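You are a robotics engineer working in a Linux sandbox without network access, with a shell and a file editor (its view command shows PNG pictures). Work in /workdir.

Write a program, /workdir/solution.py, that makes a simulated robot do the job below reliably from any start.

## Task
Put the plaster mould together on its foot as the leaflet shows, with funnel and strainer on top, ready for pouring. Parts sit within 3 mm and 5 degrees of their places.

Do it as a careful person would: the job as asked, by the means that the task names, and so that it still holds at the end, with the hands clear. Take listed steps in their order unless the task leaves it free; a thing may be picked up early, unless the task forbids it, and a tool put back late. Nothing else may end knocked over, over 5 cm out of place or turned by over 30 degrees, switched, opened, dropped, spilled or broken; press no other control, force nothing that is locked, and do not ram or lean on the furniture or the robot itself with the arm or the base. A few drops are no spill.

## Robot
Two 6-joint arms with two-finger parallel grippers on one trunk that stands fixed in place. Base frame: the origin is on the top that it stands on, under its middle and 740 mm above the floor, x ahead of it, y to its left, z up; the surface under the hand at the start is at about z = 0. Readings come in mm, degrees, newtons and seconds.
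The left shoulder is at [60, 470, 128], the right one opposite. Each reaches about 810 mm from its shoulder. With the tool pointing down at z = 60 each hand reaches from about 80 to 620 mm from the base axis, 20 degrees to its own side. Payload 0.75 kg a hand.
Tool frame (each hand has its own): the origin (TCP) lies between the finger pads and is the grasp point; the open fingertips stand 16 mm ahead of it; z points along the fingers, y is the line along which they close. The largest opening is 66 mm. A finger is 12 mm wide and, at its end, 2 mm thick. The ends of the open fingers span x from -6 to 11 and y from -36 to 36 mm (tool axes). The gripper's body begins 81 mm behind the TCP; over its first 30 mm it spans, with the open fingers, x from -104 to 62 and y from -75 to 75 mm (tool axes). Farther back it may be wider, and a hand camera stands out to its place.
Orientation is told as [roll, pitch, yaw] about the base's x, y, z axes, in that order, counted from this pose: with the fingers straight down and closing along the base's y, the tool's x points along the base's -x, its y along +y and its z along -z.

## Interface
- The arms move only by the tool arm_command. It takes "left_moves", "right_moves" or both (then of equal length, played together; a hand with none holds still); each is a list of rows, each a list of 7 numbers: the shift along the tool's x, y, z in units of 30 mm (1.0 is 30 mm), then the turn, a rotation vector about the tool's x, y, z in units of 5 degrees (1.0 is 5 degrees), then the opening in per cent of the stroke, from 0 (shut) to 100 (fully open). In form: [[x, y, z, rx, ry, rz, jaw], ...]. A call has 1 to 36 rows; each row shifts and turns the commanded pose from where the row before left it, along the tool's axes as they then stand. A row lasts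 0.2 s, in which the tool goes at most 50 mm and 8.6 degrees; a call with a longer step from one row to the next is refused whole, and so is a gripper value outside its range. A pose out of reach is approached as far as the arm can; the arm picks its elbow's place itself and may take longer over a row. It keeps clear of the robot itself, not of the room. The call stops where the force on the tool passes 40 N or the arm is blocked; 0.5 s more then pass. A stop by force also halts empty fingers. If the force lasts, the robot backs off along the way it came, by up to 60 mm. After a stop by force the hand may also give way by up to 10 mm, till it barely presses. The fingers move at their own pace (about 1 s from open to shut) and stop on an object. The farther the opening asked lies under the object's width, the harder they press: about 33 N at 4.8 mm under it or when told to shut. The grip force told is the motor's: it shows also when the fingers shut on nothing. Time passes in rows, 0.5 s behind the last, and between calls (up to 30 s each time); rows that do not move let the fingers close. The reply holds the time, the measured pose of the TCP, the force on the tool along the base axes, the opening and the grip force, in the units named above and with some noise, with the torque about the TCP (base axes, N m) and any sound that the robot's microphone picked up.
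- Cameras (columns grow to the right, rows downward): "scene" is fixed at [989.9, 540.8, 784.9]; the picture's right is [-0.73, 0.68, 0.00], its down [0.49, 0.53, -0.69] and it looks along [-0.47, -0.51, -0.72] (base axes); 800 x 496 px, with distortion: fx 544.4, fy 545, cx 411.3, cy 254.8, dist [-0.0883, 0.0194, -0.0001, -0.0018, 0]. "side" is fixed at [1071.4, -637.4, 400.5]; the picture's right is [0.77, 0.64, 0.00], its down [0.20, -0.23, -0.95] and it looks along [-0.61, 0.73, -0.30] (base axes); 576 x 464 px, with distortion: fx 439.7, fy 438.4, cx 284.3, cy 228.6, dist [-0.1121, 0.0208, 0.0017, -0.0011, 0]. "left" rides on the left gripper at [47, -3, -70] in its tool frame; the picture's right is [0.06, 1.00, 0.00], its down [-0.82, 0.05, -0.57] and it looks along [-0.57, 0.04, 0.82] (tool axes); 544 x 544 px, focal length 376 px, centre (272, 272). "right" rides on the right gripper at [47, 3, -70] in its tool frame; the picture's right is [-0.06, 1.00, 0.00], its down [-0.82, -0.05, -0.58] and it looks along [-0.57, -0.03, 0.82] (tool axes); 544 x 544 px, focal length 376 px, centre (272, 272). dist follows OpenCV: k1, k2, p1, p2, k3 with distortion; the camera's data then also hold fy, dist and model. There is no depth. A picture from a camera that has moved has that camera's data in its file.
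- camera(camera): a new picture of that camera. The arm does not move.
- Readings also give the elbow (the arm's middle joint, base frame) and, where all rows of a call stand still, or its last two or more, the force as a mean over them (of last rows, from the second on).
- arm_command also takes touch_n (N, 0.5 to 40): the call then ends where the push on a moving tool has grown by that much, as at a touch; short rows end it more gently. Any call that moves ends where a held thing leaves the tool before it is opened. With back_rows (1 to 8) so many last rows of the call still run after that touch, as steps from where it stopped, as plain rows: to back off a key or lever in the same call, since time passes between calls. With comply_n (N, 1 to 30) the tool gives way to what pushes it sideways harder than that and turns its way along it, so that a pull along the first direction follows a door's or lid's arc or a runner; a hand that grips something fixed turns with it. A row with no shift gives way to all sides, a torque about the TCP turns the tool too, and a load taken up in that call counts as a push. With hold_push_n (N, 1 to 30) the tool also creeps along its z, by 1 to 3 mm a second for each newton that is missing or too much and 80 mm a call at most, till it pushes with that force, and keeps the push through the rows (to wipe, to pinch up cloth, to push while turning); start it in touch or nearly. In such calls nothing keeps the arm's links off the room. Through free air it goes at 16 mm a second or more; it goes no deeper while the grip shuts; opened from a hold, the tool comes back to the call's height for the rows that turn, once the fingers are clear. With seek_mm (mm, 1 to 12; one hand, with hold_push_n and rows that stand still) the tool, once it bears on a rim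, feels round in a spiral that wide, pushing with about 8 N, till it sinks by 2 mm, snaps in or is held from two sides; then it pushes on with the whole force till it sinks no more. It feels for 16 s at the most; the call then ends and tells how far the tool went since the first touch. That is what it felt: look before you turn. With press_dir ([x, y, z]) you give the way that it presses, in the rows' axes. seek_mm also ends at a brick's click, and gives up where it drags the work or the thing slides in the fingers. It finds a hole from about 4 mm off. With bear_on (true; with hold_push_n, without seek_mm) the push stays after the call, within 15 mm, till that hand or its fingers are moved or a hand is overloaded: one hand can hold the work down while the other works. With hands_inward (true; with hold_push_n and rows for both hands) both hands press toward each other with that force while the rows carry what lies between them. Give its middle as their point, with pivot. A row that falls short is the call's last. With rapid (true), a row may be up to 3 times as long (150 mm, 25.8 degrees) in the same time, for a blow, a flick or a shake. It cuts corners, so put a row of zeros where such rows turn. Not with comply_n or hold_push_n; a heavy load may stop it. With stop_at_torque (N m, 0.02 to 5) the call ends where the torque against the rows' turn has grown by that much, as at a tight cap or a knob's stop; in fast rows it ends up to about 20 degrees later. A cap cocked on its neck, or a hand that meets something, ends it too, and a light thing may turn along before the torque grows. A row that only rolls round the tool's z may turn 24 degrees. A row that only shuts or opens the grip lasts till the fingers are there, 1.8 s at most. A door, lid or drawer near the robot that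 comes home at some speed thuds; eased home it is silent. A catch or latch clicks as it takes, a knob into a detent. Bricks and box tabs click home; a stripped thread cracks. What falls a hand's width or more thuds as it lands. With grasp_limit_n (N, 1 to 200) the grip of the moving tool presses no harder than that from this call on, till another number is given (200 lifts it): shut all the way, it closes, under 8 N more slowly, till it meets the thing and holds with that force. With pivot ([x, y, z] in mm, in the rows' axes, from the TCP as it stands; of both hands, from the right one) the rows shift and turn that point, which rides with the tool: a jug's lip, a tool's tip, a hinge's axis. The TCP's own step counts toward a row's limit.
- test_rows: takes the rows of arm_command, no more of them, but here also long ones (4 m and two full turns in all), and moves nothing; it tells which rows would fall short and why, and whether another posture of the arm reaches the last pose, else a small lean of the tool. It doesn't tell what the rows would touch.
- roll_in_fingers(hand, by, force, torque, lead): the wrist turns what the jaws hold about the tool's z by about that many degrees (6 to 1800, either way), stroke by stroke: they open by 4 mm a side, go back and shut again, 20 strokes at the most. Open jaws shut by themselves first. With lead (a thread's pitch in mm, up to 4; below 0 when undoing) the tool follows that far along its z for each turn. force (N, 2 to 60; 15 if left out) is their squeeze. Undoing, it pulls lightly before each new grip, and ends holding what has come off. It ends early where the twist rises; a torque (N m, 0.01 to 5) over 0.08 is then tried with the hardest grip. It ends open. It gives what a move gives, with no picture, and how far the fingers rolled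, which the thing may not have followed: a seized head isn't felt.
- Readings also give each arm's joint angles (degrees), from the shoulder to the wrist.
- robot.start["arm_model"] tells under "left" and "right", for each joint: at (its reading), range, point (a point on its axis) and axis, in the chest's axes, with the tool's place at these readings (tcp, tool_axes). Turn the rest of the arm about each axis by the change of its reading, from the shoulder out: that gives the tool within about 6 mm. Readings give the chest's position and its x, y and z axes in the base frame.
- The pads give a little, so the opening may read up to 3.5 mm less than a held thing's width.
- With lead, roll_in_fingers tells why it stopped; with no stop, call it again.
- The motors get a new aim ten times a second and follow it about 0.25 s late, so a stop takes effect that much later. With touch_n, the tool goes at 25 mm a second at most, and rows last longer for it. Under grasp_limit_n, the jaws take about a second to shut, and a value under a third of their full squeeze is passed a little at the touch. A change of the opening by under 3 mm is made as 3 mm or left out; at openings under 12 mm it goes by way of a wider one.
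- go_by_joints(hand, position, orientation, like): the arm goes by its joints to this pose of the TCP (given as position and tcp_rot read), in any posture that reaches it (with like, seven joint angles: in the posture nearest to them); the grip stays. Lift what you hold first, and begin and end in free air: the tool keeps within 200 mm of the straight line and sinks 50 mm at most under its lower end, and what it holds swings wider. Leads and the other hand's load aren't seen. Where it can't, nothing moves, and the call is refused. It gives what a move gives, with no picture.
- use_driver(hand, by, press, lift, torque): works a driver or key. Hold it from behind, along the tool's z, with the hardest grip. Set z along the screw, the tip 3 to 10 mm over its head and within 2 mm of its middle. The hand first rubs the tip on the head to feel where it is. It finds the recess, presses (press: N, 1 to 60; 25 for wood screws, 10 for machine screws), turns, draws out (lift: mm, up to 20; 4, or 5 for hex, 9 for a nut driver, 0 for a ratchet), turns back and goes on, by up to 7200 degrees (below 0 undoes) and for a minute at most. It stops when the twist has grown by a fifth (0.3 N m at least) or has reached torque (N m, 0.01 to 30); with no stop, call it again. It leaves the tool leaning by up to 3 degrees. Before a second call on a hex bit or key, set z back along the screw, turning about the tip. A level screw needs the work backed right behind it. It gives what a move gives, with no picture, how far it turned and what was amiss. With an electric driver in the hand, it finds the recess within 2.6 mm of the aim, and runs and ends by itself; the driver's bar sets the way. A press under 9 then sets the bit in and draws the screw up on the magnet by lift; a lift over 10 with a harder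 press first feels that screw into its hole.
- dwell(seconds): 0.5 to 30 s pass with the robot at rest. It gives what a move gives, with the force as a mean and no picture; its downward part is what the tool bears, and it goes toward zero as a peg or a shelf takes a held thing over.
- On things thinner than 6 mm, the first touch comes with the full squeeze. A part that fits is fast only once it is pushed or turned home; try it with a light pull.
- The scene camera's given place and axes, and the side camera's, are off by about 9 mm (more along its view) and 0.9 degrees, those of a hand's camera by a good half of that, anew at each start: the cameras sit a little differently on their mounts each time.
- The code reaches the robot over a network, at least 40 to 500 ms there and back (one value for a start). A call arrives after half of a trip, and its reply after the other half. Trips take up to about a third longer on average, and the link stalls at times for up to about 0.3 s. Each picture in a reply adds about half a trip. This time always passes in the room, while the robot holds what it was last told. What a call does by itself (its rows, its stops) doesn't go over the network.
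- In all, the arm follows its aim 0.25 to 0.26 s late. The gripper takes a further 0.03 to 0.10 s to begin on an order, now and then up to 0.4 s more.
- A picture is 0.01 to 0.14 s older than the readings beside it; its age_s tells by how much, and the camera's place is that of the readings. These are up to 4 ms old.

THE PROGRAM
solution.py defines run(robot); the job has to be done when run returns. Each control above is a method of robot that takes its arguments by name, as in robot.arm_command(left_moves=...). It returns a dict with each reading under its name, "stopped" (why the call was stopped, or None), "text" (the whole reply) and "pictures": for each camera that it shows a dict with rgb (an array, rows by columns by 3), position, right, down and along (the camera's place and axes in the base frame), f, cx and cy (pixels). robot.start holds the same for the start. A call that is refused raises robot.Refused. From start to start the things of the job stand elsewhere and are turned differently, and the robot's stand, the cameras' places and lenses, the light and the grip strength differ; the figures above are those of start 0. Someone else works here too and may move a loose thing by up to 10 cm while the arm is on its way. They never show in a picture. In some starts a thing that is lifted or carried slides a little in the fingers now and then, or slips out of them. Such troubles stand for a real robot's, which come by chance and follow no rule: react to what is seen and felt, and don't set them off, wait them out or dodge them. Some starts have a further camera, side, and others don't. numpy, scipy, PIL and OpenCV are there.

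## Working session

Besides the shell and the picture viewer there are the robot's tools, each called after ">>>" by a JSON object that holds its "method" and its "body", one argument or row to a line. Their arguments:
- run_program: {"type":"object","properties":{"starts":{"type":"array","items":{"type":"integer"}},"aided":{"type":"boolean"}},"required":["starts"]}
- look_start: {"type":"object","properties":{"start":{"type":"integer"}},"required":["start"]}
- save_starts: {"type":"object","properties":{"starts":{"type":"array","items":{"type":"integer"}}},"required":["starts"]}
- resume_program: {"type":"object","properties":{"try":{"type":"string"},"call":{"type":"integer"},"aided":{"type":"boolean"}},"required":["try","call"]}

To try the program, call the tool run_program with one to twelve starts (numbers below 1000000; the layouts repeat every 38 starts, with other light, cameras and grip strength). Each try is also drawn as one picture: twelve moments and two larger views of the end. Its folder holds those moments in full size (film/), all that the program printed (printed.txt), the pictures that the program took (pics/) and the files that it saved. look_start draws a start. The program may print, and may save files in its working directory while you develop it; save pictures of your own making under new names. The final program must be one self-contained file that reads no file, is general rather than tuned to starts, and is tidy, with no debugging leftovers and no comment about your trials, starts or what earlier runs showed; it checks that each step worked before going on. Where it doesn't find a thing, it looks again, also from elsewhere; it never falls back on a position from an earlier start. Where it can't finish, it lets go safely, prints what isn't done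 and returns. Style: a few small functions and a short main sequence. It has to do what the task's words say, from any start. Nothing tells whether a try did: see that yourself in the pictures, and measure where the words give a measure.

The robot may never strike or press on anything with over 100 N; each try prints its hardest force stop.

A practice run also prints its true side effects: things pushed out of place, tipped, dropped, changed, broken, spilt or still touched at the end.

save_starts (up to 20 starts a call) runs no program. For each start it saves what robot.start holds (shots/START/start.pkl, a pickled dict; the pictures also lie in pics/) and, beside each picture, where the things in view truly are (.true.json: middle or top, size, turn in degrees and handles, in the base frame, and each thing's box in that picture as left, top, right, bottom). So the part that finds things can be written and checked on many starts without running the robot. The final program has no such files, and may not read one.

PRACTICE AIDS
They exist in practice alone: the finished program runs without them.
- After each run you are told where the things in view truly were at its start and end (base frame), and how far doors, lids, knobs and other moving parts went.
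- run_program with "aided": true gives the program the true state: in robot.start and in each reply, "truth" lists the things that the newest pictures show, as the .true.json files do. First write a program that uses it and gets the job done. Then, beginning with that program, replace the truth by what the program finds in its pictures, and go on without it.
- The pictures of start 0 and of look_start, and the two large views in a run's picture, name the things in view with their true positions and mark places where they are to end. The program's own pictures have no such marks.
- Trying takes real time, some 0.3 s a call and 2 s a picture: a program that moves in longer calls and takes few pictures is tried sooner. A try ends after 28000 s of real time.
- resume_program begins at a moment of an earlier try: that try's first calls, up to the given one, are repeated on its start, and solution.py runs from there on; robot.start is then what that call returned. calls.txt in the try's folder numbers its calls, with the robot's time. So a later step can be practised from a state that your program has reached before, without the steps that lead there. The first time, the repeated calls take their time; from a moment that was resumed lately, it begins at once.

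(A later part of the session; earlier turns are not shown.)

```bash
cd /workdir && cat src/30_vision.py src/35_find.py; cat dev/dbg.py dev/lib.py dev/ed.py sum.sh show.sh
```

```text
# ---------------------------------------------------------------- fitting shapes to pictures

EDGE_VARIANCE = 2.0


class View:
    """A picture without distortion, and the pose of its camera (x right, y down, z along)."""

    def __init__(self, picture):
        self.rgb = np.ascontiguousarray(picture["rgb"])
        self.focus = np.array([picture["f"], picture.get("fy", picture["f"])], float)
        self.centre = np.array([picture["cx"], picture["cy"]]) - 0.5
        if "dist" in picture:
            lens = np.array([[self.focus[0], 0, self.centre[0]], [0, self.focus[1], self.centre[1]], [0, 0, 1]])
            self.rgb = cv2.undistort(self.rgb, lens, np.array(picture["dist"], float))
        left, _, right = np.linalg.svd(np.column_stack([picture[axis] for axis in ("right", "down", "along")]))
        self.pose = make_pose(left @ right, picture["position"])
        self.size = np.array(self.rgb.shape[1::-1])
        self.smooth = cv2.GaussianBlur(self.rgb.astype(np.float32), (0, 0), 0.75)
        self.grain = max(0.5, float(np.median(abs(np.diff(self.smooth, axis=1)))))
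        self.doubt, self.blockers, self.cache = None, [], {}

    @property
    def pivot(self):
        return self.pose[:3, 3]

    def project(self, points):
        local = (points - self.pose[:3, 3]) @ self.pose[:3, :3]
        return local[..., :2] / np.maximum(local[..., 2:], 1.0) * self.focus + self.centre

    def rays(self, pixels):
        return np.insert((pixels - self.centre) / self.focus, 2, 1.0, axis=-1) @ self.pose[:3, :3].T

    def ground(self, pixels, height):
        rays = self.rays(np.asarray(pixels, float))
        return self.pose[:3, 3] + rays * (height - self.pose[2, 3]) / np.minimum(rays[..., 2:], -1e-3)

    def shows(self, pixels, border=3):
        return ((pixels > border) & (pixels < self.size - 1 - border)).all(-1)

    def trace(self, pose, edges):
        """Where edges at this pose lie in the picture, and the picture's directions across them."""
        pixels = self.project(apply(pose, edges[:, :3]))
        along = self.project(apply(pose, edges[:, :3] + 0.1 * edges[:, 3:])) - pixels
        return pixels, unit(along)[:, ::-1] * [-1, 1]

    def sample(self, pixels, across, offsets, sideways=0.0):
        spots = (pixels + across[:, ::-1] * [-sideways, sideways])[:, None] + across[:, None] * offsets[:, None]
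        spots = spots.astype(np.float32)
        return cv2.remap(self.smooth, spots[..., 0], spots[..., 1], cv2.INTER_CUBIC, borderMode=cv2.BORDER_REPLICATE)

    def steps_across(self, pixels, across, span):
        """The offsets at which the colour steps, within span of each pixel, and how clearly (0 to 1)."""
        offsets = np.arange(-span - 1, span + 1.1, 0.5)
        colours = sum(self.sample(pixels, across, offsets, sideways) for sideways in (-1.3, 0, 1.3)) / 3
        slope = norm(colours[:, 2:] - colours[:, :-2], axis=2) / 1.73
        where, strength = peaks(slope, offsets[1:-1])
        return where, np.clip((strength - 1.5 * self.grain) / (5 + 2 * self.grain), 0, 3) ** 0.5


def peaks(curves, offsets):
    """The refined place and the height of each local maximum; the height is 0 elsewhere."""
    before, here, after = curves[:, :-2], curves[:, 1:-1], curves[:, 2:]
    fine = 0.5 * (before - after) / np.minimum(before - 2 * here + after, -1e-6)
    return (offsets[1:-1] + np.clip(fine, -0.5, 0.5) * (offsets[1] - offsets[0]),
            np.where((here > before) & (here >= after), here, 0))


def hidden(points, eye, blockers):
    """Which of the points the blockers hide from the eye."""
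    result = np.zeros(len(points), bool)
    for blocker in blockers:
        shape, local = blocker.shape, inv(blocker.pose)
        starts, end = apply(local, points), apply(local, eye)
        ways = unit(end - starts)
        nearest = ((shape.middle - starts) * ways).sum(1)
        half = np.sqrt(np.maximum(shape.radius ** 2 - ((shape.middle - starts) ** 2).sum(1) + nearest ** 2, 0))
        first, last = np.maximum(nearest - half, 0.8), np.minimum(nearest + half, norm(end - starts, axis=1) - 8)
        test = np.flatnonzero((last > first) & ~result)
        if len(test):
            along = np.linspace(first[test], last[test], 110, axis=1, dtype=np.float32)[..., None]
            spots = starts[test, None].astype(np.float32) + ways[test, None].astype(np.float32) * along
            result[test] = shape.contains(spots).any(1)
    return result


def grippers_in(view):
    return [Thing(blocker.shape, view.pose @ blocker.pose) for blocker in view.blockers]


def visible_edges(view, thing, others=(), every=1):
    eye = view.pose[:3, 3]
    edges = thing.shape.edges(apply(inv(thing.pose), eye))[::every]
    points = apply(thing.pose, edges[:, :3])
    not_end_on = abs(((edges[:, 3:] @ thing.pose[:3, :3].T) * unit(eye - points)).sum(1)) < 0.93
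    keep = not_end_on & view.shows(view.project(points))
    blockers = [thing] + [other for other in others if other is not thing] + grippers_in(view)
    return edges[keep][~hidden(points[keep], eye, blockers)]


def edge_equations(view, thing, edges, span):
    """The colour steps near each edge point, and how the point moves in the picture with a
    small shift of the thing or a turn of it about the origin."""
    pixels, across = view.trace(thing.pose, edges)
    points = apply(thing.pose, edges[:, :3])
    local = (points - view.pose[:3, 3]) @ view.pose[:3, :3]
    pull = across * view.focus / local[:, 2:]
    pull = np.column_stack([pull, -(pull * local[:, :2]).sum(1) / local[:, 2]]) @ view.pose[:3, :3].T
    where, clear = view.steps_across(pixels, across, span)
    return points, pull, where, clear * view.shows(pixels)[:, None]


def adjust(views, things, spans, free, priors=None, edges=None, others=()):
    """Moves the free ones of the views and things till the edges lie on the pictures, looking spans
    pixels far, round by round. Each thing's score becomes the share of its edges that were found.
    Gives the doubt that is left."""
    priors = priors or [item.pose for item in free]
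    edges = edges or [[visible_edges(view, thing, [*things, *others]) for thing in things] for view in views]
    pairs = [(v, t, e) for v, row in zip(views, edges) for t, e in zip(things, row) if len(e) > 5]
    stiffness = EDGE_VARIANCE * inv(block_diag(*[item.doubt for item in free]))
    for thing in things:
        thing.score, thing.seen = 0.0, 0
    if not pairs:
        return EDGE_VARIANCE * inv(stiffness)
    for span in spans:
        blocks = []
        for view, thing, seen in pairs:
            points, pull, where, clear = edge_equations(view, thing, seen, span)
            signs = [(item is thing) - (item is view) for item in free]
            slope = np.hstack([sign * np.hstack([pull, np.radians(np.cross(points - item.pivot, pull))])
                               for sign, item in zip(signs, free)])
            blocks.append((slope, where, clear, np.full(len(points), things.index(thing))))
        slope, where, clear, owner = (np.concatenate(column) for column in zip(*blocks))
        drift = np.concatenate([step_between(prior, item.pose, item.pivot) for prior, item in zip(priors, free)])
        step, rows = np.zeros(len(drift)), np.arange(len(slope))
        for width in np.array([0.6, 0.45, 0.33, 0.25]) * span:
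            misses = where - (slope @ step)[:, None]
            best = (clear / (1 + (misses / (1.5 * width)) ** 2)).argmax(1)
            miss, found = misses[rows, best], np.minimum(clear[rows, best], 1)
            weighted = slope.T * (found / (1 + (miss / width) ** 2) ** 2 / max(1.0, width) ** 2)
            step = np.linalg.solve(weighted @ slope + stiffness, weighted @ where[rows, best] - stiffness @ drift)
        for k, item in enumerate(free):
            item.pose = nudged(item.pose, step[6 * k:6 * k + 6], item.pivot)
    for k, thing in enumerate(things):
        thing.seen = (owner == k).sum()
        thing.score = float((found * np.exp(-miss ** 2))[owner == k].sum() / max(30, thing.seen))
    return EDGE_VARIANCE * inv(weighted @ slope + stiffness)


def edge_maps(view):
    """For each of eight directions, how clearly the colour steps that way at each pixel."""
    if "edges" not in view.cache:
        blurred = cv2.GaussianBlur(view.smooth, (0, 0), 0.8)
        dx, dy = cv2.Sobel(blurred, -1, 1, 0) / 8, cv2.Sobel(blurred, -1, 0, 1) / 8
        total = np.sqrt((dx ** 2 + dy ** 2).mean(2)) + 1e-6
        clear = np.clip((total - view.grain) / (4 + view.grain), 0, 1.5) ** 0.7
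        maps = [np.sqrt(((dx * np.cos(a) + dy * np.sin(a)) ** 2).mean(2)) / total for a in np.arange(8) * np.pi / 8]
        view.cache["edges"] = [(clear * share ** 6).astype(np.float32) for share in maps]
    return view.cache["edges"]


def sum_of_shifts(maps, pixels, reach):
    """The mean of maps[k] at pixels[k] + shift, for all shifts up to reach."""
    total = np.zeros((2 * reach + 1, 2 * reach + 1), np.float32)
    for layer, (x, y) in zip(maps, np.round(pixels).astype(int) - reach):
        window = layer[max(y, 0):max(y + 2 * reach + 1, 0), max(x, 0):max(x + 2 * reach + 1, 0)]
        total[max(-y, 0):max(-y, 0) + window.shape[0], max(-x, 0):max(-x, 0) + window.shape[1]] += window
    return total / max(len(pixels), 1)


def edge_shifts(view, maps, things, edges, reach):
    """How well the things' edges lie on the picture, for all shifts up to reach."""
    pixels, across = (np.vstack(x) for x in zip(*[view.trace(t.pose, e) for t, e in zip(things, edges)]))
    directions = np.round(np.arctan2(across[:, 1], across[:, 0]) * 8 / np.pi).astype(int) % 8
    return sum_of_shifts([maps[k] for k in directions], pixels, reach)


def sideways_step(view, point, pixels):
    """The shift that moves a point by so many pixels in the picture."""
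    depth = (point - view.pose[:3, 3]) @ view.pose[:3, 2]
    return view.pose[:3, :2] @ (pixels / view.focus * depth)


def steps_within(limit, spacing):
    return np.arange(-int(limit / spacing), int(limit / spacing) + 1) * spacing


def turned_poses(thing, pose):
    """The pose, and others spun or tipped from it as far as the thing's doubt makes likely."""
    tip, _, spin = np.sqrt(thing.doubt.diagonal()[3:])
    spun = [pose @ turn("z", angle) for angle in steps_within(1.6 * spin * bool(thing.shape.spin), 4)]
    tips = [np.r_[0, 0, 0, apply(turn("z", way), (1.5 * tip, 0, 0))] for way in range(0, 360 * (tip > 6), 60)]
    return spun + [nudged(pose, step, apply(pose, thing.shape.middle)) for step in tips]


def track(view, things, free, reach, others=(), tries=5):
    """Fits the view to the things, or the one thing to the view, whichever is free, from up to
    reach mm off. Gives the share of the edges that were found."""
    prior, sign = free.pose, -1 if free is view else 1
    edges = [visible_edges(view, thing, [*things, *others]) for thing in things]
    counts = np.array([len(seen) for seen in edges])
    if counts.sum() < 20:
        return 0.0
    centre = np.vstack([apply(t.pose, e[:, :3]) for t, e in zip(things, edges)]).mean(0)
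    distance, guesses = norm(centre - view.pivot), []
    pixels = int(min(110, reach * view.focus[0] / distance) + 2)
    for depth in steps_within(min(reach, 24), distance / 25):
        for turned in [prior] if free is view else turned_poses(free, prior):
            free.pose = shift(*(depth * unit(centre - view.pivot))) @ turned
            scores = edge_shifts(view, edge_maps(view), things, [seen[::2] for seen in edges], pixels)
            _, best, _, place = cv2.minMaxLoc(cv2.GaussianBlur(scores, (0, 0), 1.5))
            guesses.append((best, shift(*sign * sideways_step(view, centre, np.subtract(place, pixels))) @ free.pose))
    results, guesses = [], [pose for _, pose in sorted(guesses, key=lambda guess: -guess[0])[:tries]]
    for free.pose, spans in [(prior, (4, 3, 2))] + [(pose, (9, 6, 4, 3, 2)) for pose in (prior, *guesses)]:
        adjust([view], things, spans, [free], [prior], [edges])
        results.append((counts @ [thing.score for thing in things], free.pose))
    free.pose = max(results, key=lambda result: result[0])[1]
    view.doubt_left = adjust([view], things, (4, 3, 2, 2), [free], [prior], others=others)
    return counts @ [thing.score for thing in things] / counts.sum()


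FINGER_EDGES = [((8.85, 2.19, 15), (13.93, 12.88, -10)), ((-0.37, -0.09, 15.8), (7.13, -0.09, 15.8)),
                ((-1.87, 0.1, 14), (-16.01, 4.04, -25))]


def fit_mount(view, mount, width):
    """The camera's true pose in the tool frame, from the outline of the dark fingers in its
    picture, and the share of that outline found."""
    sides = [np.vstack([line(*np.add(ends, (0, width / 2, 0)) * (1, side, 1), 1.0) for ends in FINGER_EDGES])
             for side in (-1, 1)]
    cores = np.repeat([(4, -width / 2 - 2, 0), (4, width / 2 + 2, 0)], len(sides[0]), axis=0)
    edges, fingers, stiffness = np.vstack(sides), Thing(None, np.eye(4)), np.array([4, 4, 6, 0.4, 0.4, 0.4]) ** -2
    view.pose, rows = mount, np.arange(len(edges))
    for span in (50, 35, 25, 15, 10, 6, 4, 3):
        pixels, across = view.trace(fingers.pose, edges)
        outward = np.sign(((pixels - view.project(cores)) * across).sum(1))[:, None]
        offsets = np.arange(-span - 3, span + 3.1, 0.5)
        grey = view.sample(pixels, across * outward, offsets).mean(2)
        where, rise = peaks((grey[:, 7:-5] - grey[:, 5:-7]) * (grey[:, :-12] < 90), offsets[6:-6])
        best = (rise * np.exp(-0.5 * (where / span) ** 2)).argmax(1)
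        target, found = where[rows, best], (rise[rows, best] > 4) & view.shows(pixels)
        points, pull = edge_equations(view, fingers, edges, 1)[:2]
        slope = -outward * np.hstack([pull, np.radians(np.cross(points - view.pose[:3, 3], pull))])
        drift, step = step_between(mount, view.pose, view.pose[:3, 3]), np.zeros(6)
        for _ in range(5):
            weight = found / ((span / 5) ** 2 + (target - slope @ step) ** 2)
            step = np.linalg.solve((slope.T * weight) @ slope + np.diag(stiffness),
                                   (slope.T * weight) @ target - stiffness * drift)
        view.pose = nudged(view.pose, step, view.pose[:3, 3])
    return view.pose, np.mean(found & (abs(target - slope @ step) < 0.7))


# ---------------------------------------------------------------- finding parts on the table

WORK_AREA = np.array([[200, -660], [720, 660]])
LEAFLET_FRONT, LEAFLET_HALF_WIDTH = 290, 245
BOARD_TOP = 10


def loose(shape, reach=12):
    """How far a resting part may lie off a guess. Flat parts may lean on the edge of a board."""
    lean = 10 if shape in (HOOP, STRAINER) else 3
    return doubt(reach, reach, reach, lean, lean, 8)


def grown(mask, pixels):
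    return cv2.dilate(mask.astype(np.uint8), cv2.getStructuringElement(cv2.MORPH_ELLIPSE, (2 * pixels + 1,) * 2)) > 0


def closed(mask, pixels):
    return ~grown(~grown(mask, pixels), pixels)


def mark_colours(view, middle):
    """Marks the free pixels, which show the work area clear of the fingers, those of them that are
< truncated lines 276-302 >
...ree[tuple(pixels.astype(int).T[::-1])].mean() > 0.9


def resting_things(shape):
    """The ways in which a shape may rest, the usual ones first, each with how likely it is."""
    for rest in shape.rests:
        for yaw in range(0, (shape.spin or 1) if abs(rest[2, 2]) > 0.99 else 360, 18):
            yield Thing(shape, shift(z=5) @ turn("z", yaw) @ rest, loose(shape)), 1 if rest is shape.rests[0] else 0.88


def explain(view, maps, seed, blob, shapes, known):
    """The resting part that best explains a blob of colour round a pixel, and how well."""
    guesses = []
    for shape in shapes:
        for thing, likely in resting_things(shape):
            thing.pose = shift(*(view.ground(seed, thing.pivot[2]) - thing.pivot)) @ thing.pose
            edges = visible_edges(view, thing, known, every=2)
            if len(edges) > 30:
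                reach = int(45 * view.focus[0] / norm(thing.pivot - view.pivot))
                _, best, _, place = cv2.minMaxLoc(edge_shifts(view, maps, [thing], [edges], reach))
                middle = view.ground(view.project(thing.pivot) + place - reach, thing.pivot[2])
                thing.pose = shift(*(middle - thing.pivot)) @ thing.pose
                guesses.append((best * overlap(view, thing, blob), likely, thing))
    results = [(0.0, None)]
    for _, likely, thing in sorted(guesses, key=lambda guess: -guess[0])[:8]:
        results.append((likely * track(view, [thing], thing, 6, known, tries=2) * overlap(view, thing, blob), thing))
    return max(results, key=lambda result: result[0])


def overlap(view, thing, blob):
    """How well a thing and a blob of its colour cover each other."""
    shown, mask = silhouette(view, thing) & view.free, view.masks[thing.shape.colour]
    return np.sqrt(grown(mask, 2)[shown].mean() * grown(shown, 2)[blob & mask].mean()) if shown.any() else 0.0


def find_parts(view, shapes, known):
    """The parts of these shapes that are in plain view beside the known things."""
    found = []
    for colour, mask in view.masks.items():
        wanted = [shape for shape in shapes if shape.colour == colour]
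        near = grown(mask, 4) | ~view.free
        maps = [cv2.GaussianBlur(layer * near - 0.5 * ~near, (0, 0), 1.5) for layer in edge_maps(view)]
        left = closed(mask, 50 if colour == "red" else 3)
        for thing in known:
            left &= ~grown(closed(silhouette(view, thing), 50), 6)
        for _ in range(8 if wanted else 0):
            _, depth, _, seed = cv2.minMaxLoc(cv2.distanceTransform(left.astype(np.uint8), cv2.DIST_L2, 3))
            if depth < 9:
                break
            blob = cv2.connectedComponents(left.astype(np.uint8))[1]
            blob = blob == blob[seed[::-1]]
            seed = np.clip(np.mean(np.nonzero(blob), 1)[::-1], np.subtract(seed, 30), np.add(seed, 30))
            merit, best = explain(view, maps, seed, blob, wanted, [*known, *found]) if mask[blob].any() else (0, None)
            if merit > 0.45 and in_plain_view(view, best):
                found.append(best)
                blob = grown(closed(silhouette(view, best), 50), 8)
            left &= ~blob
    return found


def places_in(view, mask, spacing, outline):
    """The places of a grid on the table round which all points of the outline show in the mask."""
    places = np.mgrid[340:661:spacing, -560:561:spacing, 0:1].reshape(3, -1).T
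    pixels = view.project(places[:, None] + outline)
    seen = view.shows(pixels).all(1)
    columns, rows = np.moveaxis(pixels[seen].astype(int), -1, 0)
    return {tuple(place) for place in places[seen][mask[rows, columns].mean(1) > 0.995]}


def bare_spots(view):
    """The places where the picture shows a hand's breadth of bare table."""
    return places_in(view, view.table, 20, np.vstack([ring(radius, 0, 180)[:, :3] for radius in (12, 30, 47)]))


def board_spots(view, old):
    """The places that a board covers, by the picture and the old ones that it does not show bare."""
    top = [(0, 0, BOARD_TOP)]
    return old - places_in(view, view.table, 10, top) | places_in(view, ~closed(~view.board, 6), 10, top)




# ================= development hooks (not part of the final program)
import pickle, time, traceback, os
np.set_printoptions(suppress=True, precision=1, linewidth=220)
DBG = dict(n=0, truth=[], bench=None, log=[])
_SH={'mould foot':(FOOT,(0,0,15),0),'mould wall':(WALL,(12.6,25.2,45),60),'mould hoop':(HOOP,(0,0,9),0),'pouring collar':(COLLAR,(0,0,15.25),0),'slip funnel':(FUNNEL,(0,0,32),0),'slip strainer':(STRAINER,(26,0,10.5),0)}
def _now(): return max(h.reading['time'] for h in DBG['bench'].hands) if DBG['bench'] else 0
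_F=open('dbg.txt','w')
def _say(*a): print('%5.0f'%_now(), *a, file=_F, flush=True)
def _p(T): return '%s yaw %.1f tilt %.1f'%(T[:3,3], bearing(T[:,0]), tilt_of(T))
def _shot(view, things, tag):
    k=1.5; im=cv2.resize(view.rgb,None,fx=k,fy=k,interpolation=cv2.INTER_CUBIC)
    for t in things:
        for q in view.project(apply(t.pose,visible_edges(view,t,DBG['bench'].things)[:,:3]))*k+0.25:
            cv2.circle(im,tuple(np.round(q*16).astype(int).tolist()),12,(0,255,0),-1,cv2.LINE_AA,4)
    cv2.imwrite('d%03d_%s.jpg'%(view.number,tag),im[...,::-1],[1,88])
def _hook(name, after=None, before=None, owner=None):
    old = getattr(owner,name) if owner else globals()[name]
    def new(*a, **k):
        if before: before(*a, **k)
        r = old(*a, **k)
        if after: after(r, *a, **k)
        return r
    setattr(owner,name,new) if owner else globals().__setitem__(name,new)
class _Spy:
    def __init__(s, robot): s._r=robot; s.start=robot.start; s.Refused=robot.Refused; s.calls=0
    def __getattr__(s, name):
        def call(**k):
            r=getattr(s._r,name)(**k); s.calls+=1; DBG['calls']=s.calls
            if 'truth' in r: DBG['truth']=r['truth']
            if r.get('stopped'): _say('STOPPED',name,r['stopped'])
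            for l in r.get('text','').split('\n'):
                if 'sound' in l or 'heard' in l: _say('SOUND',l)
            if name=='camera': DBG['pic']=r['pictures'][k['camera']]
            return r
        return call
def _view(v,hand):
    DBG['n']+=1; v.number=DBG['n']
    DBG['log'].append(dict(n=v.number,call=DBG['calls'],side=hand.side,pose=v.pose,posture=hand.posture,error=hand.error,mount=hand.mount,doubt=v.doubt,truth=DBG['truth'],meta={k:x for k,x in DBG['pic'].items() if k!='rgb'},
        blockers=[(b.shape.width,b.shape.margin,b.pose) for b in v.blockers],things=[(t.shape.name,t.pose,t in DBG['bench'].built,t is hand.load,t is hand.other.load) for t in DBG['bench'].things]))
def _truth(thing):
    c=[t for t in DBG['truth'] if t['name'] in _SH and _SH[t['name']][0] is thing.shape]
    if not c: return ''
    sh,mid,y=_SH[c[0]['name']]; p=apply(thing.pose@turn('z',-y),mid); t=min(c,key=lambda t:norm(t['centre']-p))
    f=[t for t in DBG['truth'] if t['name']=='mould foot']; b=DBG['bench'].built
    o=np.subtract(f[0]['centre'],b[0].pivot) if f and b else 0
    return 'est-true %s yaw %.1f truetilt %s'%(p+o-t['centre'], wrap(bearing(thing.pose[:,0])-y-t['yaw'],sh.spin) if sh.spin else 0, t['tilt'])
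_hook('__init__',lambda r,b,robot: DBG.update(bench=b),owner=Bench)
_hook('view',_view,owner=Hand)
_hook('survey_view',lambda v,b,h:(_shot(h.last_view,b.things,'survey'),_say('survey',h.last_view.number,h.side,h.error,[t.shape.name for t in b.things])))
_hook('survey',lambda r,b,*a,**k:DBG['n']>DBG['n0'] and [_say('   ',t.shape.name,_p(t.pose),'%.2f'%t.score,_truth(t)) for t in b.things if t not in b.built[1:]],lambda *a,**k:DBG.update(n0=DBG['n']))
def _sight(r,b,v,t,reach,*a,**k):
    _shot(v,[t],'sight'); _say(' sight',v.number,t.shape.name,'%.2f'%t.score,'moved',step_between(DBG['was'],t.pose,t.pivot),_truth(t))
_hook('sight',_sight,lambda b,v,t,*a,**k: DBG.update(was=t.pose))
def _locate(v,b,h,reach,*a,**k):
    if reach>8: _shot(v,b.built,'locate'); _say(' locate',v.number,h.side,h.error,[round(t.score,2) for t in b.built])
_hook('locate',_locate)
_hook('shove',lambda r,b,t,ro:_say('SHOVE from',t.pivot,bearing(t.pose[:3,2]),step_between(ro.path[0],ro.path[-1],t.pivot)))
_hook('plan',lambda r,b,t,*a,**k:_say('PLAN none',t.shape.name,_p(t.pose)) if not r.hand else _say('PLAN',t.shape.name,r.kind,r.hand.side,'cost %.2f'%r.cost,'grip','az %.0f'%bearing(r.grip.pose[:3,3]),'lean %.0f'%(180-tilt_of(r.grip.pose)),'goal',_p(r.path[-1]),'call',DBG.get('calls')))
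_hook('measure',lambda r,b,u:[(_shot(h.last_view,b.built+u,'both'),_say('   both',[round(t.score,2) for t in b.built+u],h.load.seen,_truth(h.load))) for h in b.hands if h.load])
_hook('set_opening',lambda r,h,o:_say(' jaw',h.side,'%.0f'%o,'->',h.width),owner=Hand)
_hook('watch',lambda r,b,h,*a,**k:_say('   at',(inv(b.built[0].pose)@h.load.pose)[:3,3],'yaw %.1f tilt %.1f'%(bearing(h.load.pose[:,0]),tilt_of(h.load.pose)),'w',h.width,'trim',h.trim+h.sag))
_hook('misplaced',lambda r,b,*a,**k:[_shot(h.last_view,b.built,'measure') for h in b.hands]+[_say('  built',t.shape.name,_p(inv(b.built[0].pose)@t.pose),'%.2f'%t.score,t.seen,_truth(t),'WRONG'*(t in r)) for t in b.built[1:]])
_hook('__init__',lambda r,e,*a:_say('TROUBLE',*a,'call',DBG.get('calls')),owner=Trouble)
def _follow(r,h,path,**k):
    q=np.array(h.reading[h.side+'_joint angles']); e=h.pose[:3,3]-h.links(path[-1])[1][:3,3]
    DBG['moves'].append(dict(call=DBG['calls'],side=h.side,path=path,q0=DBG['q0'],got=h.joints(h.pose),q=q,aim=h.aim,read=h.read_pose,trim=h.trim,sag=h.sag,error=h.error,F=h.reading[h.side+'_contact_force'],load=h.load and h.load.shape.name))
    if DBG.get('verbose'): _say('      mv',DBG['calls'],h.side[0],len(path),'dq',path[-1]-DBG['q0'],'miss q',h.joints(h.pose)-path[-1],'xyz',e,'q',path[-1])
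DBG['moves']=[]; DBG['verbose']=0
_hook('follow',lambda r,h,p,*a,**k:_follow(r,h,p),lambda h,*a,**k: DBG.update(q0=h.joints(h.pose)),owner=Hand)
_run=run
def run(robot):
    t0=time.process_time()
    try: _run(_Spy(robot))
    except Exception: _say(traceback.format_exc()); print(traceback.format_exc()[-400:])
    pickle.dump(DBG['log'],open('log.pkl','wb')); pickle.dump(DBG['moves'],open('moves.pkl','wb')); _say('END cpu %.0f'%(time.process_time()-t0),'views',DBG['n'])
import sys,glob,pickle,time
sys.path.insert(0,'/workdir')
from truth import truth,start
from mont import mont
for f in sorted(glob.glob('/workdir/src/[1-9]*.py')): exec(compile(open(f).read(),f,'exec'))
SH={'mould foot':(FOOT,(0,0,15),0),'mould wall':(WALL,(12.6,25.2,45),60),'mould hoop':(HOOP,(0,0,9),0),'pouring collar':(COLLAR,(0,0,15.25),0),'slip funnel':(FUNNEL,(0,0,32),0),'slip strainer':(STRAINER,(26,0,10.5),0)}
def tthing(t):
    sh,c,y=SH[t['name']]
    R=turn('z',t['yaw'])@turn('x',180 if t['tilt']>170 else 0)
    return Thing(sh,shift(*t['centre'])@R@shift(*-np.array(c))@turn('z',y))
def tthings(tr,flat=True): return [tthing(t) for t in tr if t['name'] in SH and (not flat or t['tilt'] in(0,180))]
def overlay(view,things,size=None,crop=True,col=(0,255,0)):
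    U=[view.project(apply(t.pose,visible_edges(view,t,things)[:,:3])) for t in things];uv=np.vstack(U)
    if size and crop and len(uv): c=(uv.min(0)+uv.max(0))/2;k=size/((uv.max(0)-uv.min(0)).max()+24);S=(size,size)
    else: k=(size or view.size[0])/view.size[0];c=(view.size-1)/2;S=tuple((view.size*k).astype(int).tolist())
    o=np.array(S)/2-k*c
    im=cv2.warpAffine(view.rgb,np.array([[k,0,o[0]],[0,k,o[1]]]),S,flags=cv2.INTER_CUBIC)
    for q in uv*k+o: cv2.circle(im,tuple(np.round(q*16).astype(int).tolist()),11,col,-1,cv2.LINE_AA,4)
    return im
def readpose(r,side): return shift(*r[side+'_position'])@make_pose(Rotation.from_euler('xyz',r[side+'_tcp_rot'],degrees=True).as_matrix()@np.diag([-1.,1,-1]),(0,0,0))
np.set_printoptions(suppress=True,linewidth=200,precision=2)
def load_log(run):
    return pickle.load(open(f'/workdir/runs/{run}/log.pkl','rb'))
def log_view(run,e):
    f=[None]+sorted([x for x in glob.glob(f'/workdir/runs/{run}/pics/*.png') if '/000_' not in x],key=lambda x:int(x.split('/')[-1].split('_')[0]))
    v=View(dict(e['meta'],rgb=cv2.imread(f[e['n']])[...,::-1])); v.pose=e['pose'];v.doubt=e.get('doubt');v.number=e['n']
    v.blockers=[Thing(Gripper(w,m),p) for w,m,p in e['blockers']]; return v
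SHAPES={s.name:s for s in (FOOT,WALL,HOOP,COLLAR,FUNNEL,STRAINER)}
def survey_views():
    for s,rgb,pose,focus,centre,bl in pickle.load(open('/workdir/dev/survey_views.pkl','rb')):
        v=View(dict(rgb=rgb,f=focus[0],cx=centre[0]+.5,cy=centre[1]+.5,right=pose[:3,0],down=pose[:3,1],along=pose[:3,2],position=pose[:3,3]));v.blockers=[Thing(Gripper(w,m),p) for w,m,p in bl];yield s,v
def bench_at(run,n):
    """A Bench as it stood at view n of a run."""
    L=[e for e in load_log(run) if e['n']<=n]; e=L[-1]; M=[m for m in pickle.load(open(f'/workdir/runs/{run}/moves.pkl','rb')) if m['call']<=e['call']]
    class Rb: pass
    rb=Rb(); rb.start=start(int(run.split('start')[1])%38); b=Bench(rb)
    b.things=[Thing(SHAPES[t[0]],t[1]) for t in e['things']]
    b.built=sorted([t for t,x in zip(b.things,e['things']) if x[2]],key=lambda t:round(t.pose[2,3]/5)); b.middle=b.foot.pose[1,3]
    for t in b.built[1:]: t.step=min([s for s in STEPS if s.shape is t.shape],key=lambda s:min(norm(p-t.pose) for p in places(b,s)))
    b.spots={(x,y,0) for x in range(340,661,20) for y in range(-560,561,20) if abs(y-b.middle)<130}
    for h in b.hands:
        x=[x for x in L if x['side']==h.side][-1]; m=[m for m in M if m['side']==h.side][-1]; h.error,h.mount=x['error'],x['mount']; p=m['read']
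        h.reading=dict(h.reading);h.reading[h.side+'_position']=p[:3,3];h.reading[h.side+'_tcp_rot']=Rotation.from_matrix(p[:3,:3]*[-1,1,-1]).as_euler('xyz',degrees=True)
        for t,y in zip(b.things,e['things']):
            if y[3 if h.side==e['side'] else 4]:
                h.load=t; h.grasp=inv(t.pose)@h.pose; h.grip=min(GRIPS[t.shape],key=lambda g:norm((g.held-h.grasp)*[30,30,30,1])); h.reading[h.side+'_width']=h.grip.width
    return b
def say(r): return 'none' if not r.hand else '%s %s %.2f az %.0f lean %.0f goal %s'%(r.kind,r.hand.side,r.cost,bearing(r.grip.pose[:3,3]),180-tilt_of(r.grip.pose),r.path[-1][:3,3].round())
def sub(f,a,b,n=1):
    f='/workdir/'+f; s=open(f).read(); assert a in s,(f,a); open(f,'w').write(s.replace(a,b) if n==0 else s.replace(a,b,n))
def between(f,start,end,new):
    f='/workdir/'+f; s=open(f).read(); i=s.index(start); j=s.index(end,i) if end else len(s); open(f,'w').write(s[:i]+new+s[j:])
#!/bin/bash
# sum.sh RUNPREFIX : troubles and end state per start
for d in runs/$1_start*; do echo "== $d $(tail -1 $d/dbg.txt | sed 's/  */ /g') | $(tail -1 $d/printed.txt | cut -c1-80)"; grep "TROUBLE\|SOUND\|Error" $d/dbg.txt | sed 's/  */ /g; s/TROUBLE //' | cut -c1-110 | head -${2:-8}; done
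#!/bin/bash
# show.sh run [from to] : compact debug log
awk -v a=${2:-0} -v b=${3:-99999} '$1+0>=a && $1+0<=b' runs/$1/dbg.txt | grep -v "${4:-XXXX}" | sed 's/  */ /g; s/\[ /[/g' | cut -c1-150 | awk '{k=$0; sub(/^ *[0-9]+ /,"",k); if(k!=p) print; p=k}'
```

```bash
cd /workdir && grep "PLAN\|TROUBLE" runs/026_start102/dbg.txt | sed 's/  */ /g; s/\[ /[/g' | cut -c1-150 | awk '{k=$0; sub(/^ *[0-9]+ /,"",k); if(k!=p) print; p=k}' | sed -n '12,50p'; ./sum.sh 026 6
```

```text
 402 PLAN wall seat left cost 0.19 grip az 12 lean 24 goal [472.8 85. 20. ] yaw -0.3 tilt 0.0 call 148
 446 PLAN hoop seat left cost 0.00 grip az 0 lean 0 goal [472.8 85. 86. ] yaw 90.0 tilt 0.0 call 167
 471 PLAN hoop seat left cost 0.00 grip az 0 lean 0 goal [472.8 85. 86. ] yaw 90.0 tilt 0.0 call 181
 516 PLAN collar seat left cost 0.16 grip az 150 lean 12 goal [472.8 85. 103.4] yaw 15.0 tilt 0.0 call 196
 534 PLAN collar seat left cost 0.00 grip az 150 lean 12 goal [472.8 85. 103.4] yaw 15.0 tilt 0.0 call 207
 591 PLAN funnel air left cost 4.70 grip az 90 lean 180 goal [470. 85. 230.] yaw -110.0 tilt 90.0 call 225
 628 PLAN funnel air left cost 4.70 grip az 90 lean 180 goal [470. 85. 230.] yaw -110.0 tilt 90.0 call 236
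 646 PLAN funnel seat right cost 3.10 grip az 134 lean 48 goal [472.8 85. 113.6] yaw 45.0 tilt 0.0 call 238
 675 PLAN funnel air right cost 4.81 grip az 134 lean 48 goal [400. 175. 230.] yaw -110.0 tilt 90.0 call 252
 684 PLAN funnel air left cost 4.60 grip az 90 lean 180 goal [470. 85. 230.] yaw -110.0 tilt 90.0 call 253
 708 PLAN funnel air left cost 4.60 grip az 90 lean 180 goal [470. 85. 230.] yaw -110.0 tilt 90.0 call 264
 725 PLAN funnel seat right cost 3.10 grip az 134 lean 48 goal [472.8 85. 113.6] yaw 45.0 tilt 0.0 call 266
 747 PLAN funnel air right cost 4.85 grip az 134 lean 48 goal [400. 175. 230.] yaw -110.0 tilt 90.0 call 279
 758 PLAN funnel air left cost 4.60 grip az 90 lean 180 goal [400. 85. 230.] yaw -110.0 tilt 90.0 call 280
 780 PLAN funnel air left cost 4.60 grip az 90 lean 180 goal [470. 85. 230.] yaw -110.0 tilt 90.0 call 290
 798 PLAN funnel seat right cost 3.10 grip az 134 lean 48 goal [472.8 85. 113.6] yaw 45.0 tilt 0.0 call 292
 798 TROUBLE no grip takes the funnel to its place call 292
 808 PLAN funnel air left cost 4.69 grip az 90 lean 180 goal [470. -5. 230.] yaw -70.0 tilt 90.0 call 298
 817 PLAN funnel seat right cost 3.22 grip az -136 lean 48 goal [472.8 85. 113.6] yaw -45.0 tilt 0.0 call 299
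 851 PLAN funnel air right cost 4.58 grip az -136 lean 48 goal [400. 175. 230.] yaw 160.0 tilt 90.0 call 313
 883 PLAN funnel air left cost 4.90 grip az 30 lean 180 goal [470. 85. 230.] yaw -70.0 tilt 90.0 call 317
 922 PLAN funnel air left cost 4.89 grip az 30 lean 180 goal [470. 85. 230.] yaw -70.0 tilt 90.0 call 330
 939 PLAN funnel seat right cost 3.18 grip az -166 lean 48 goal [472.8 85. 113.6] yaw -15.0 tilt 0.0 call 332
 972 PLAN none funnel [466.5 85.7 218.2] yaw 143.4 tilt 91.7
 972 TROUBLE no grip takes the funnel to its place call 346
 986 PLAN none funnel [467.2 86. 217.2] yaw 166.4 tilt 91.3
 986 TROUBLE no grip takes the funnel to its place call 351
 996 PLAN none funnel [467.2 86.2 216.4] yaw 175.6 tilt 90.9
 996 TROUBLE no grip takes the funnel to its place call 354
 1005 PLAN none funnel [467. 86.2 215.6] yaw -176.6 tilt 90.6
 1005 TROUBLE no grip takes the funnel to its place call 357
 1021 PLAN none funnel [467.1 86.5 214.8] yaw -170.5 tilt 90.3
 1021 TROUBLE no grip takes the funnel to its place call 360
 1031 PLAN none funnel [467.2 86.7 214.5] yaw -168.5 tilt 90.3
 1031 TROUBLE no grip takes the funnel to its place call 363
 1041 PLAN none funnel [467.3 87. 214.2] yaw -162.8 tilt 90.0
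 1041 TROUBLE no grip takes the funnel to its place call 366
 1050 PLAN none funnel [467.4 87. 213.9] yaw -161.2 tilt 90.0
 1050 TROUBLE no grip takes the funnel to its place call 369
== runs/026_start101  800 END cpu 136 views 119 | The mould is ready for pouring.
 614 the strainer does not lie as it seemed call 238
 660 the strainer is not where it was call 263
== runs/026_start102  1454 END cpu 363 views 149 | Not in place: funnel, strainer
 798 no grip takes the funnel to its place call 292
 972 no grip takes the funnel to its place call 346
 986 no grip takes the funnel to its place call 351
 996 no grip takes the funnel to its place call 354
 1005 no grip takes the funnel to its place call 357
 1021 no grip takes the funnel to its place call 360
== runs/026_start103  1292 END cpu 158 views 207 | The mould is ready for pouring.
 182 the wall cannot be brought over its seat call 63
 319 stopped in row 7 (right hand): the held thing left the tool call 124
 615 the collar cannot be brought over its seat call 265
 663 the collar cannot be brought over its seat call 300
 707 the collar cannot be brought over its seat call 335
 754 the collar cannot be brought over its seat call 370
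== runs/026_start104  546 END cpu 84 views 105 | The mould is ready for pouring.
== runs/026_start105  633 END cpu 72 views 93 | The mould is ready for pouring.
 258 stopped in row 5 (left hand): the held thing left the tool call 109
== runs/026_start106  790 END cpu 99 views 106 | The mould is ready for pouring.
 681 stopped in row 5 (left hand): the held thing left the tool call 268
== runs/026_start107  712 END cpu 85 views 107 | The mould is ready for pouring.
 72 the wall is not where it was call 15
 242 stopped in row 8 (right hand): the held thing left the tool call 98
== runs/026_start108  584 END cpu 76 views 101 | The mould is ready for pouring.
== runs/026_start109  781 END cpu 88 views 101 | The mould is ready for pouring.
 85 the wall is not where it was call 17
 628 the strainer is not where it was call 230
== runs/026_start110  675 END cpu 99 views 105 | The mould is ready for pouring.
== runs/026_start111  854 END cpu 110 views 109 | The mould is ready for pouring.
 602 no clear way for the right arm call 232
 729 the strainer is not in the fingers call 280
== runs/026_start112  642 END cpu 84 views 104 | The mould is ready for pouring.
```

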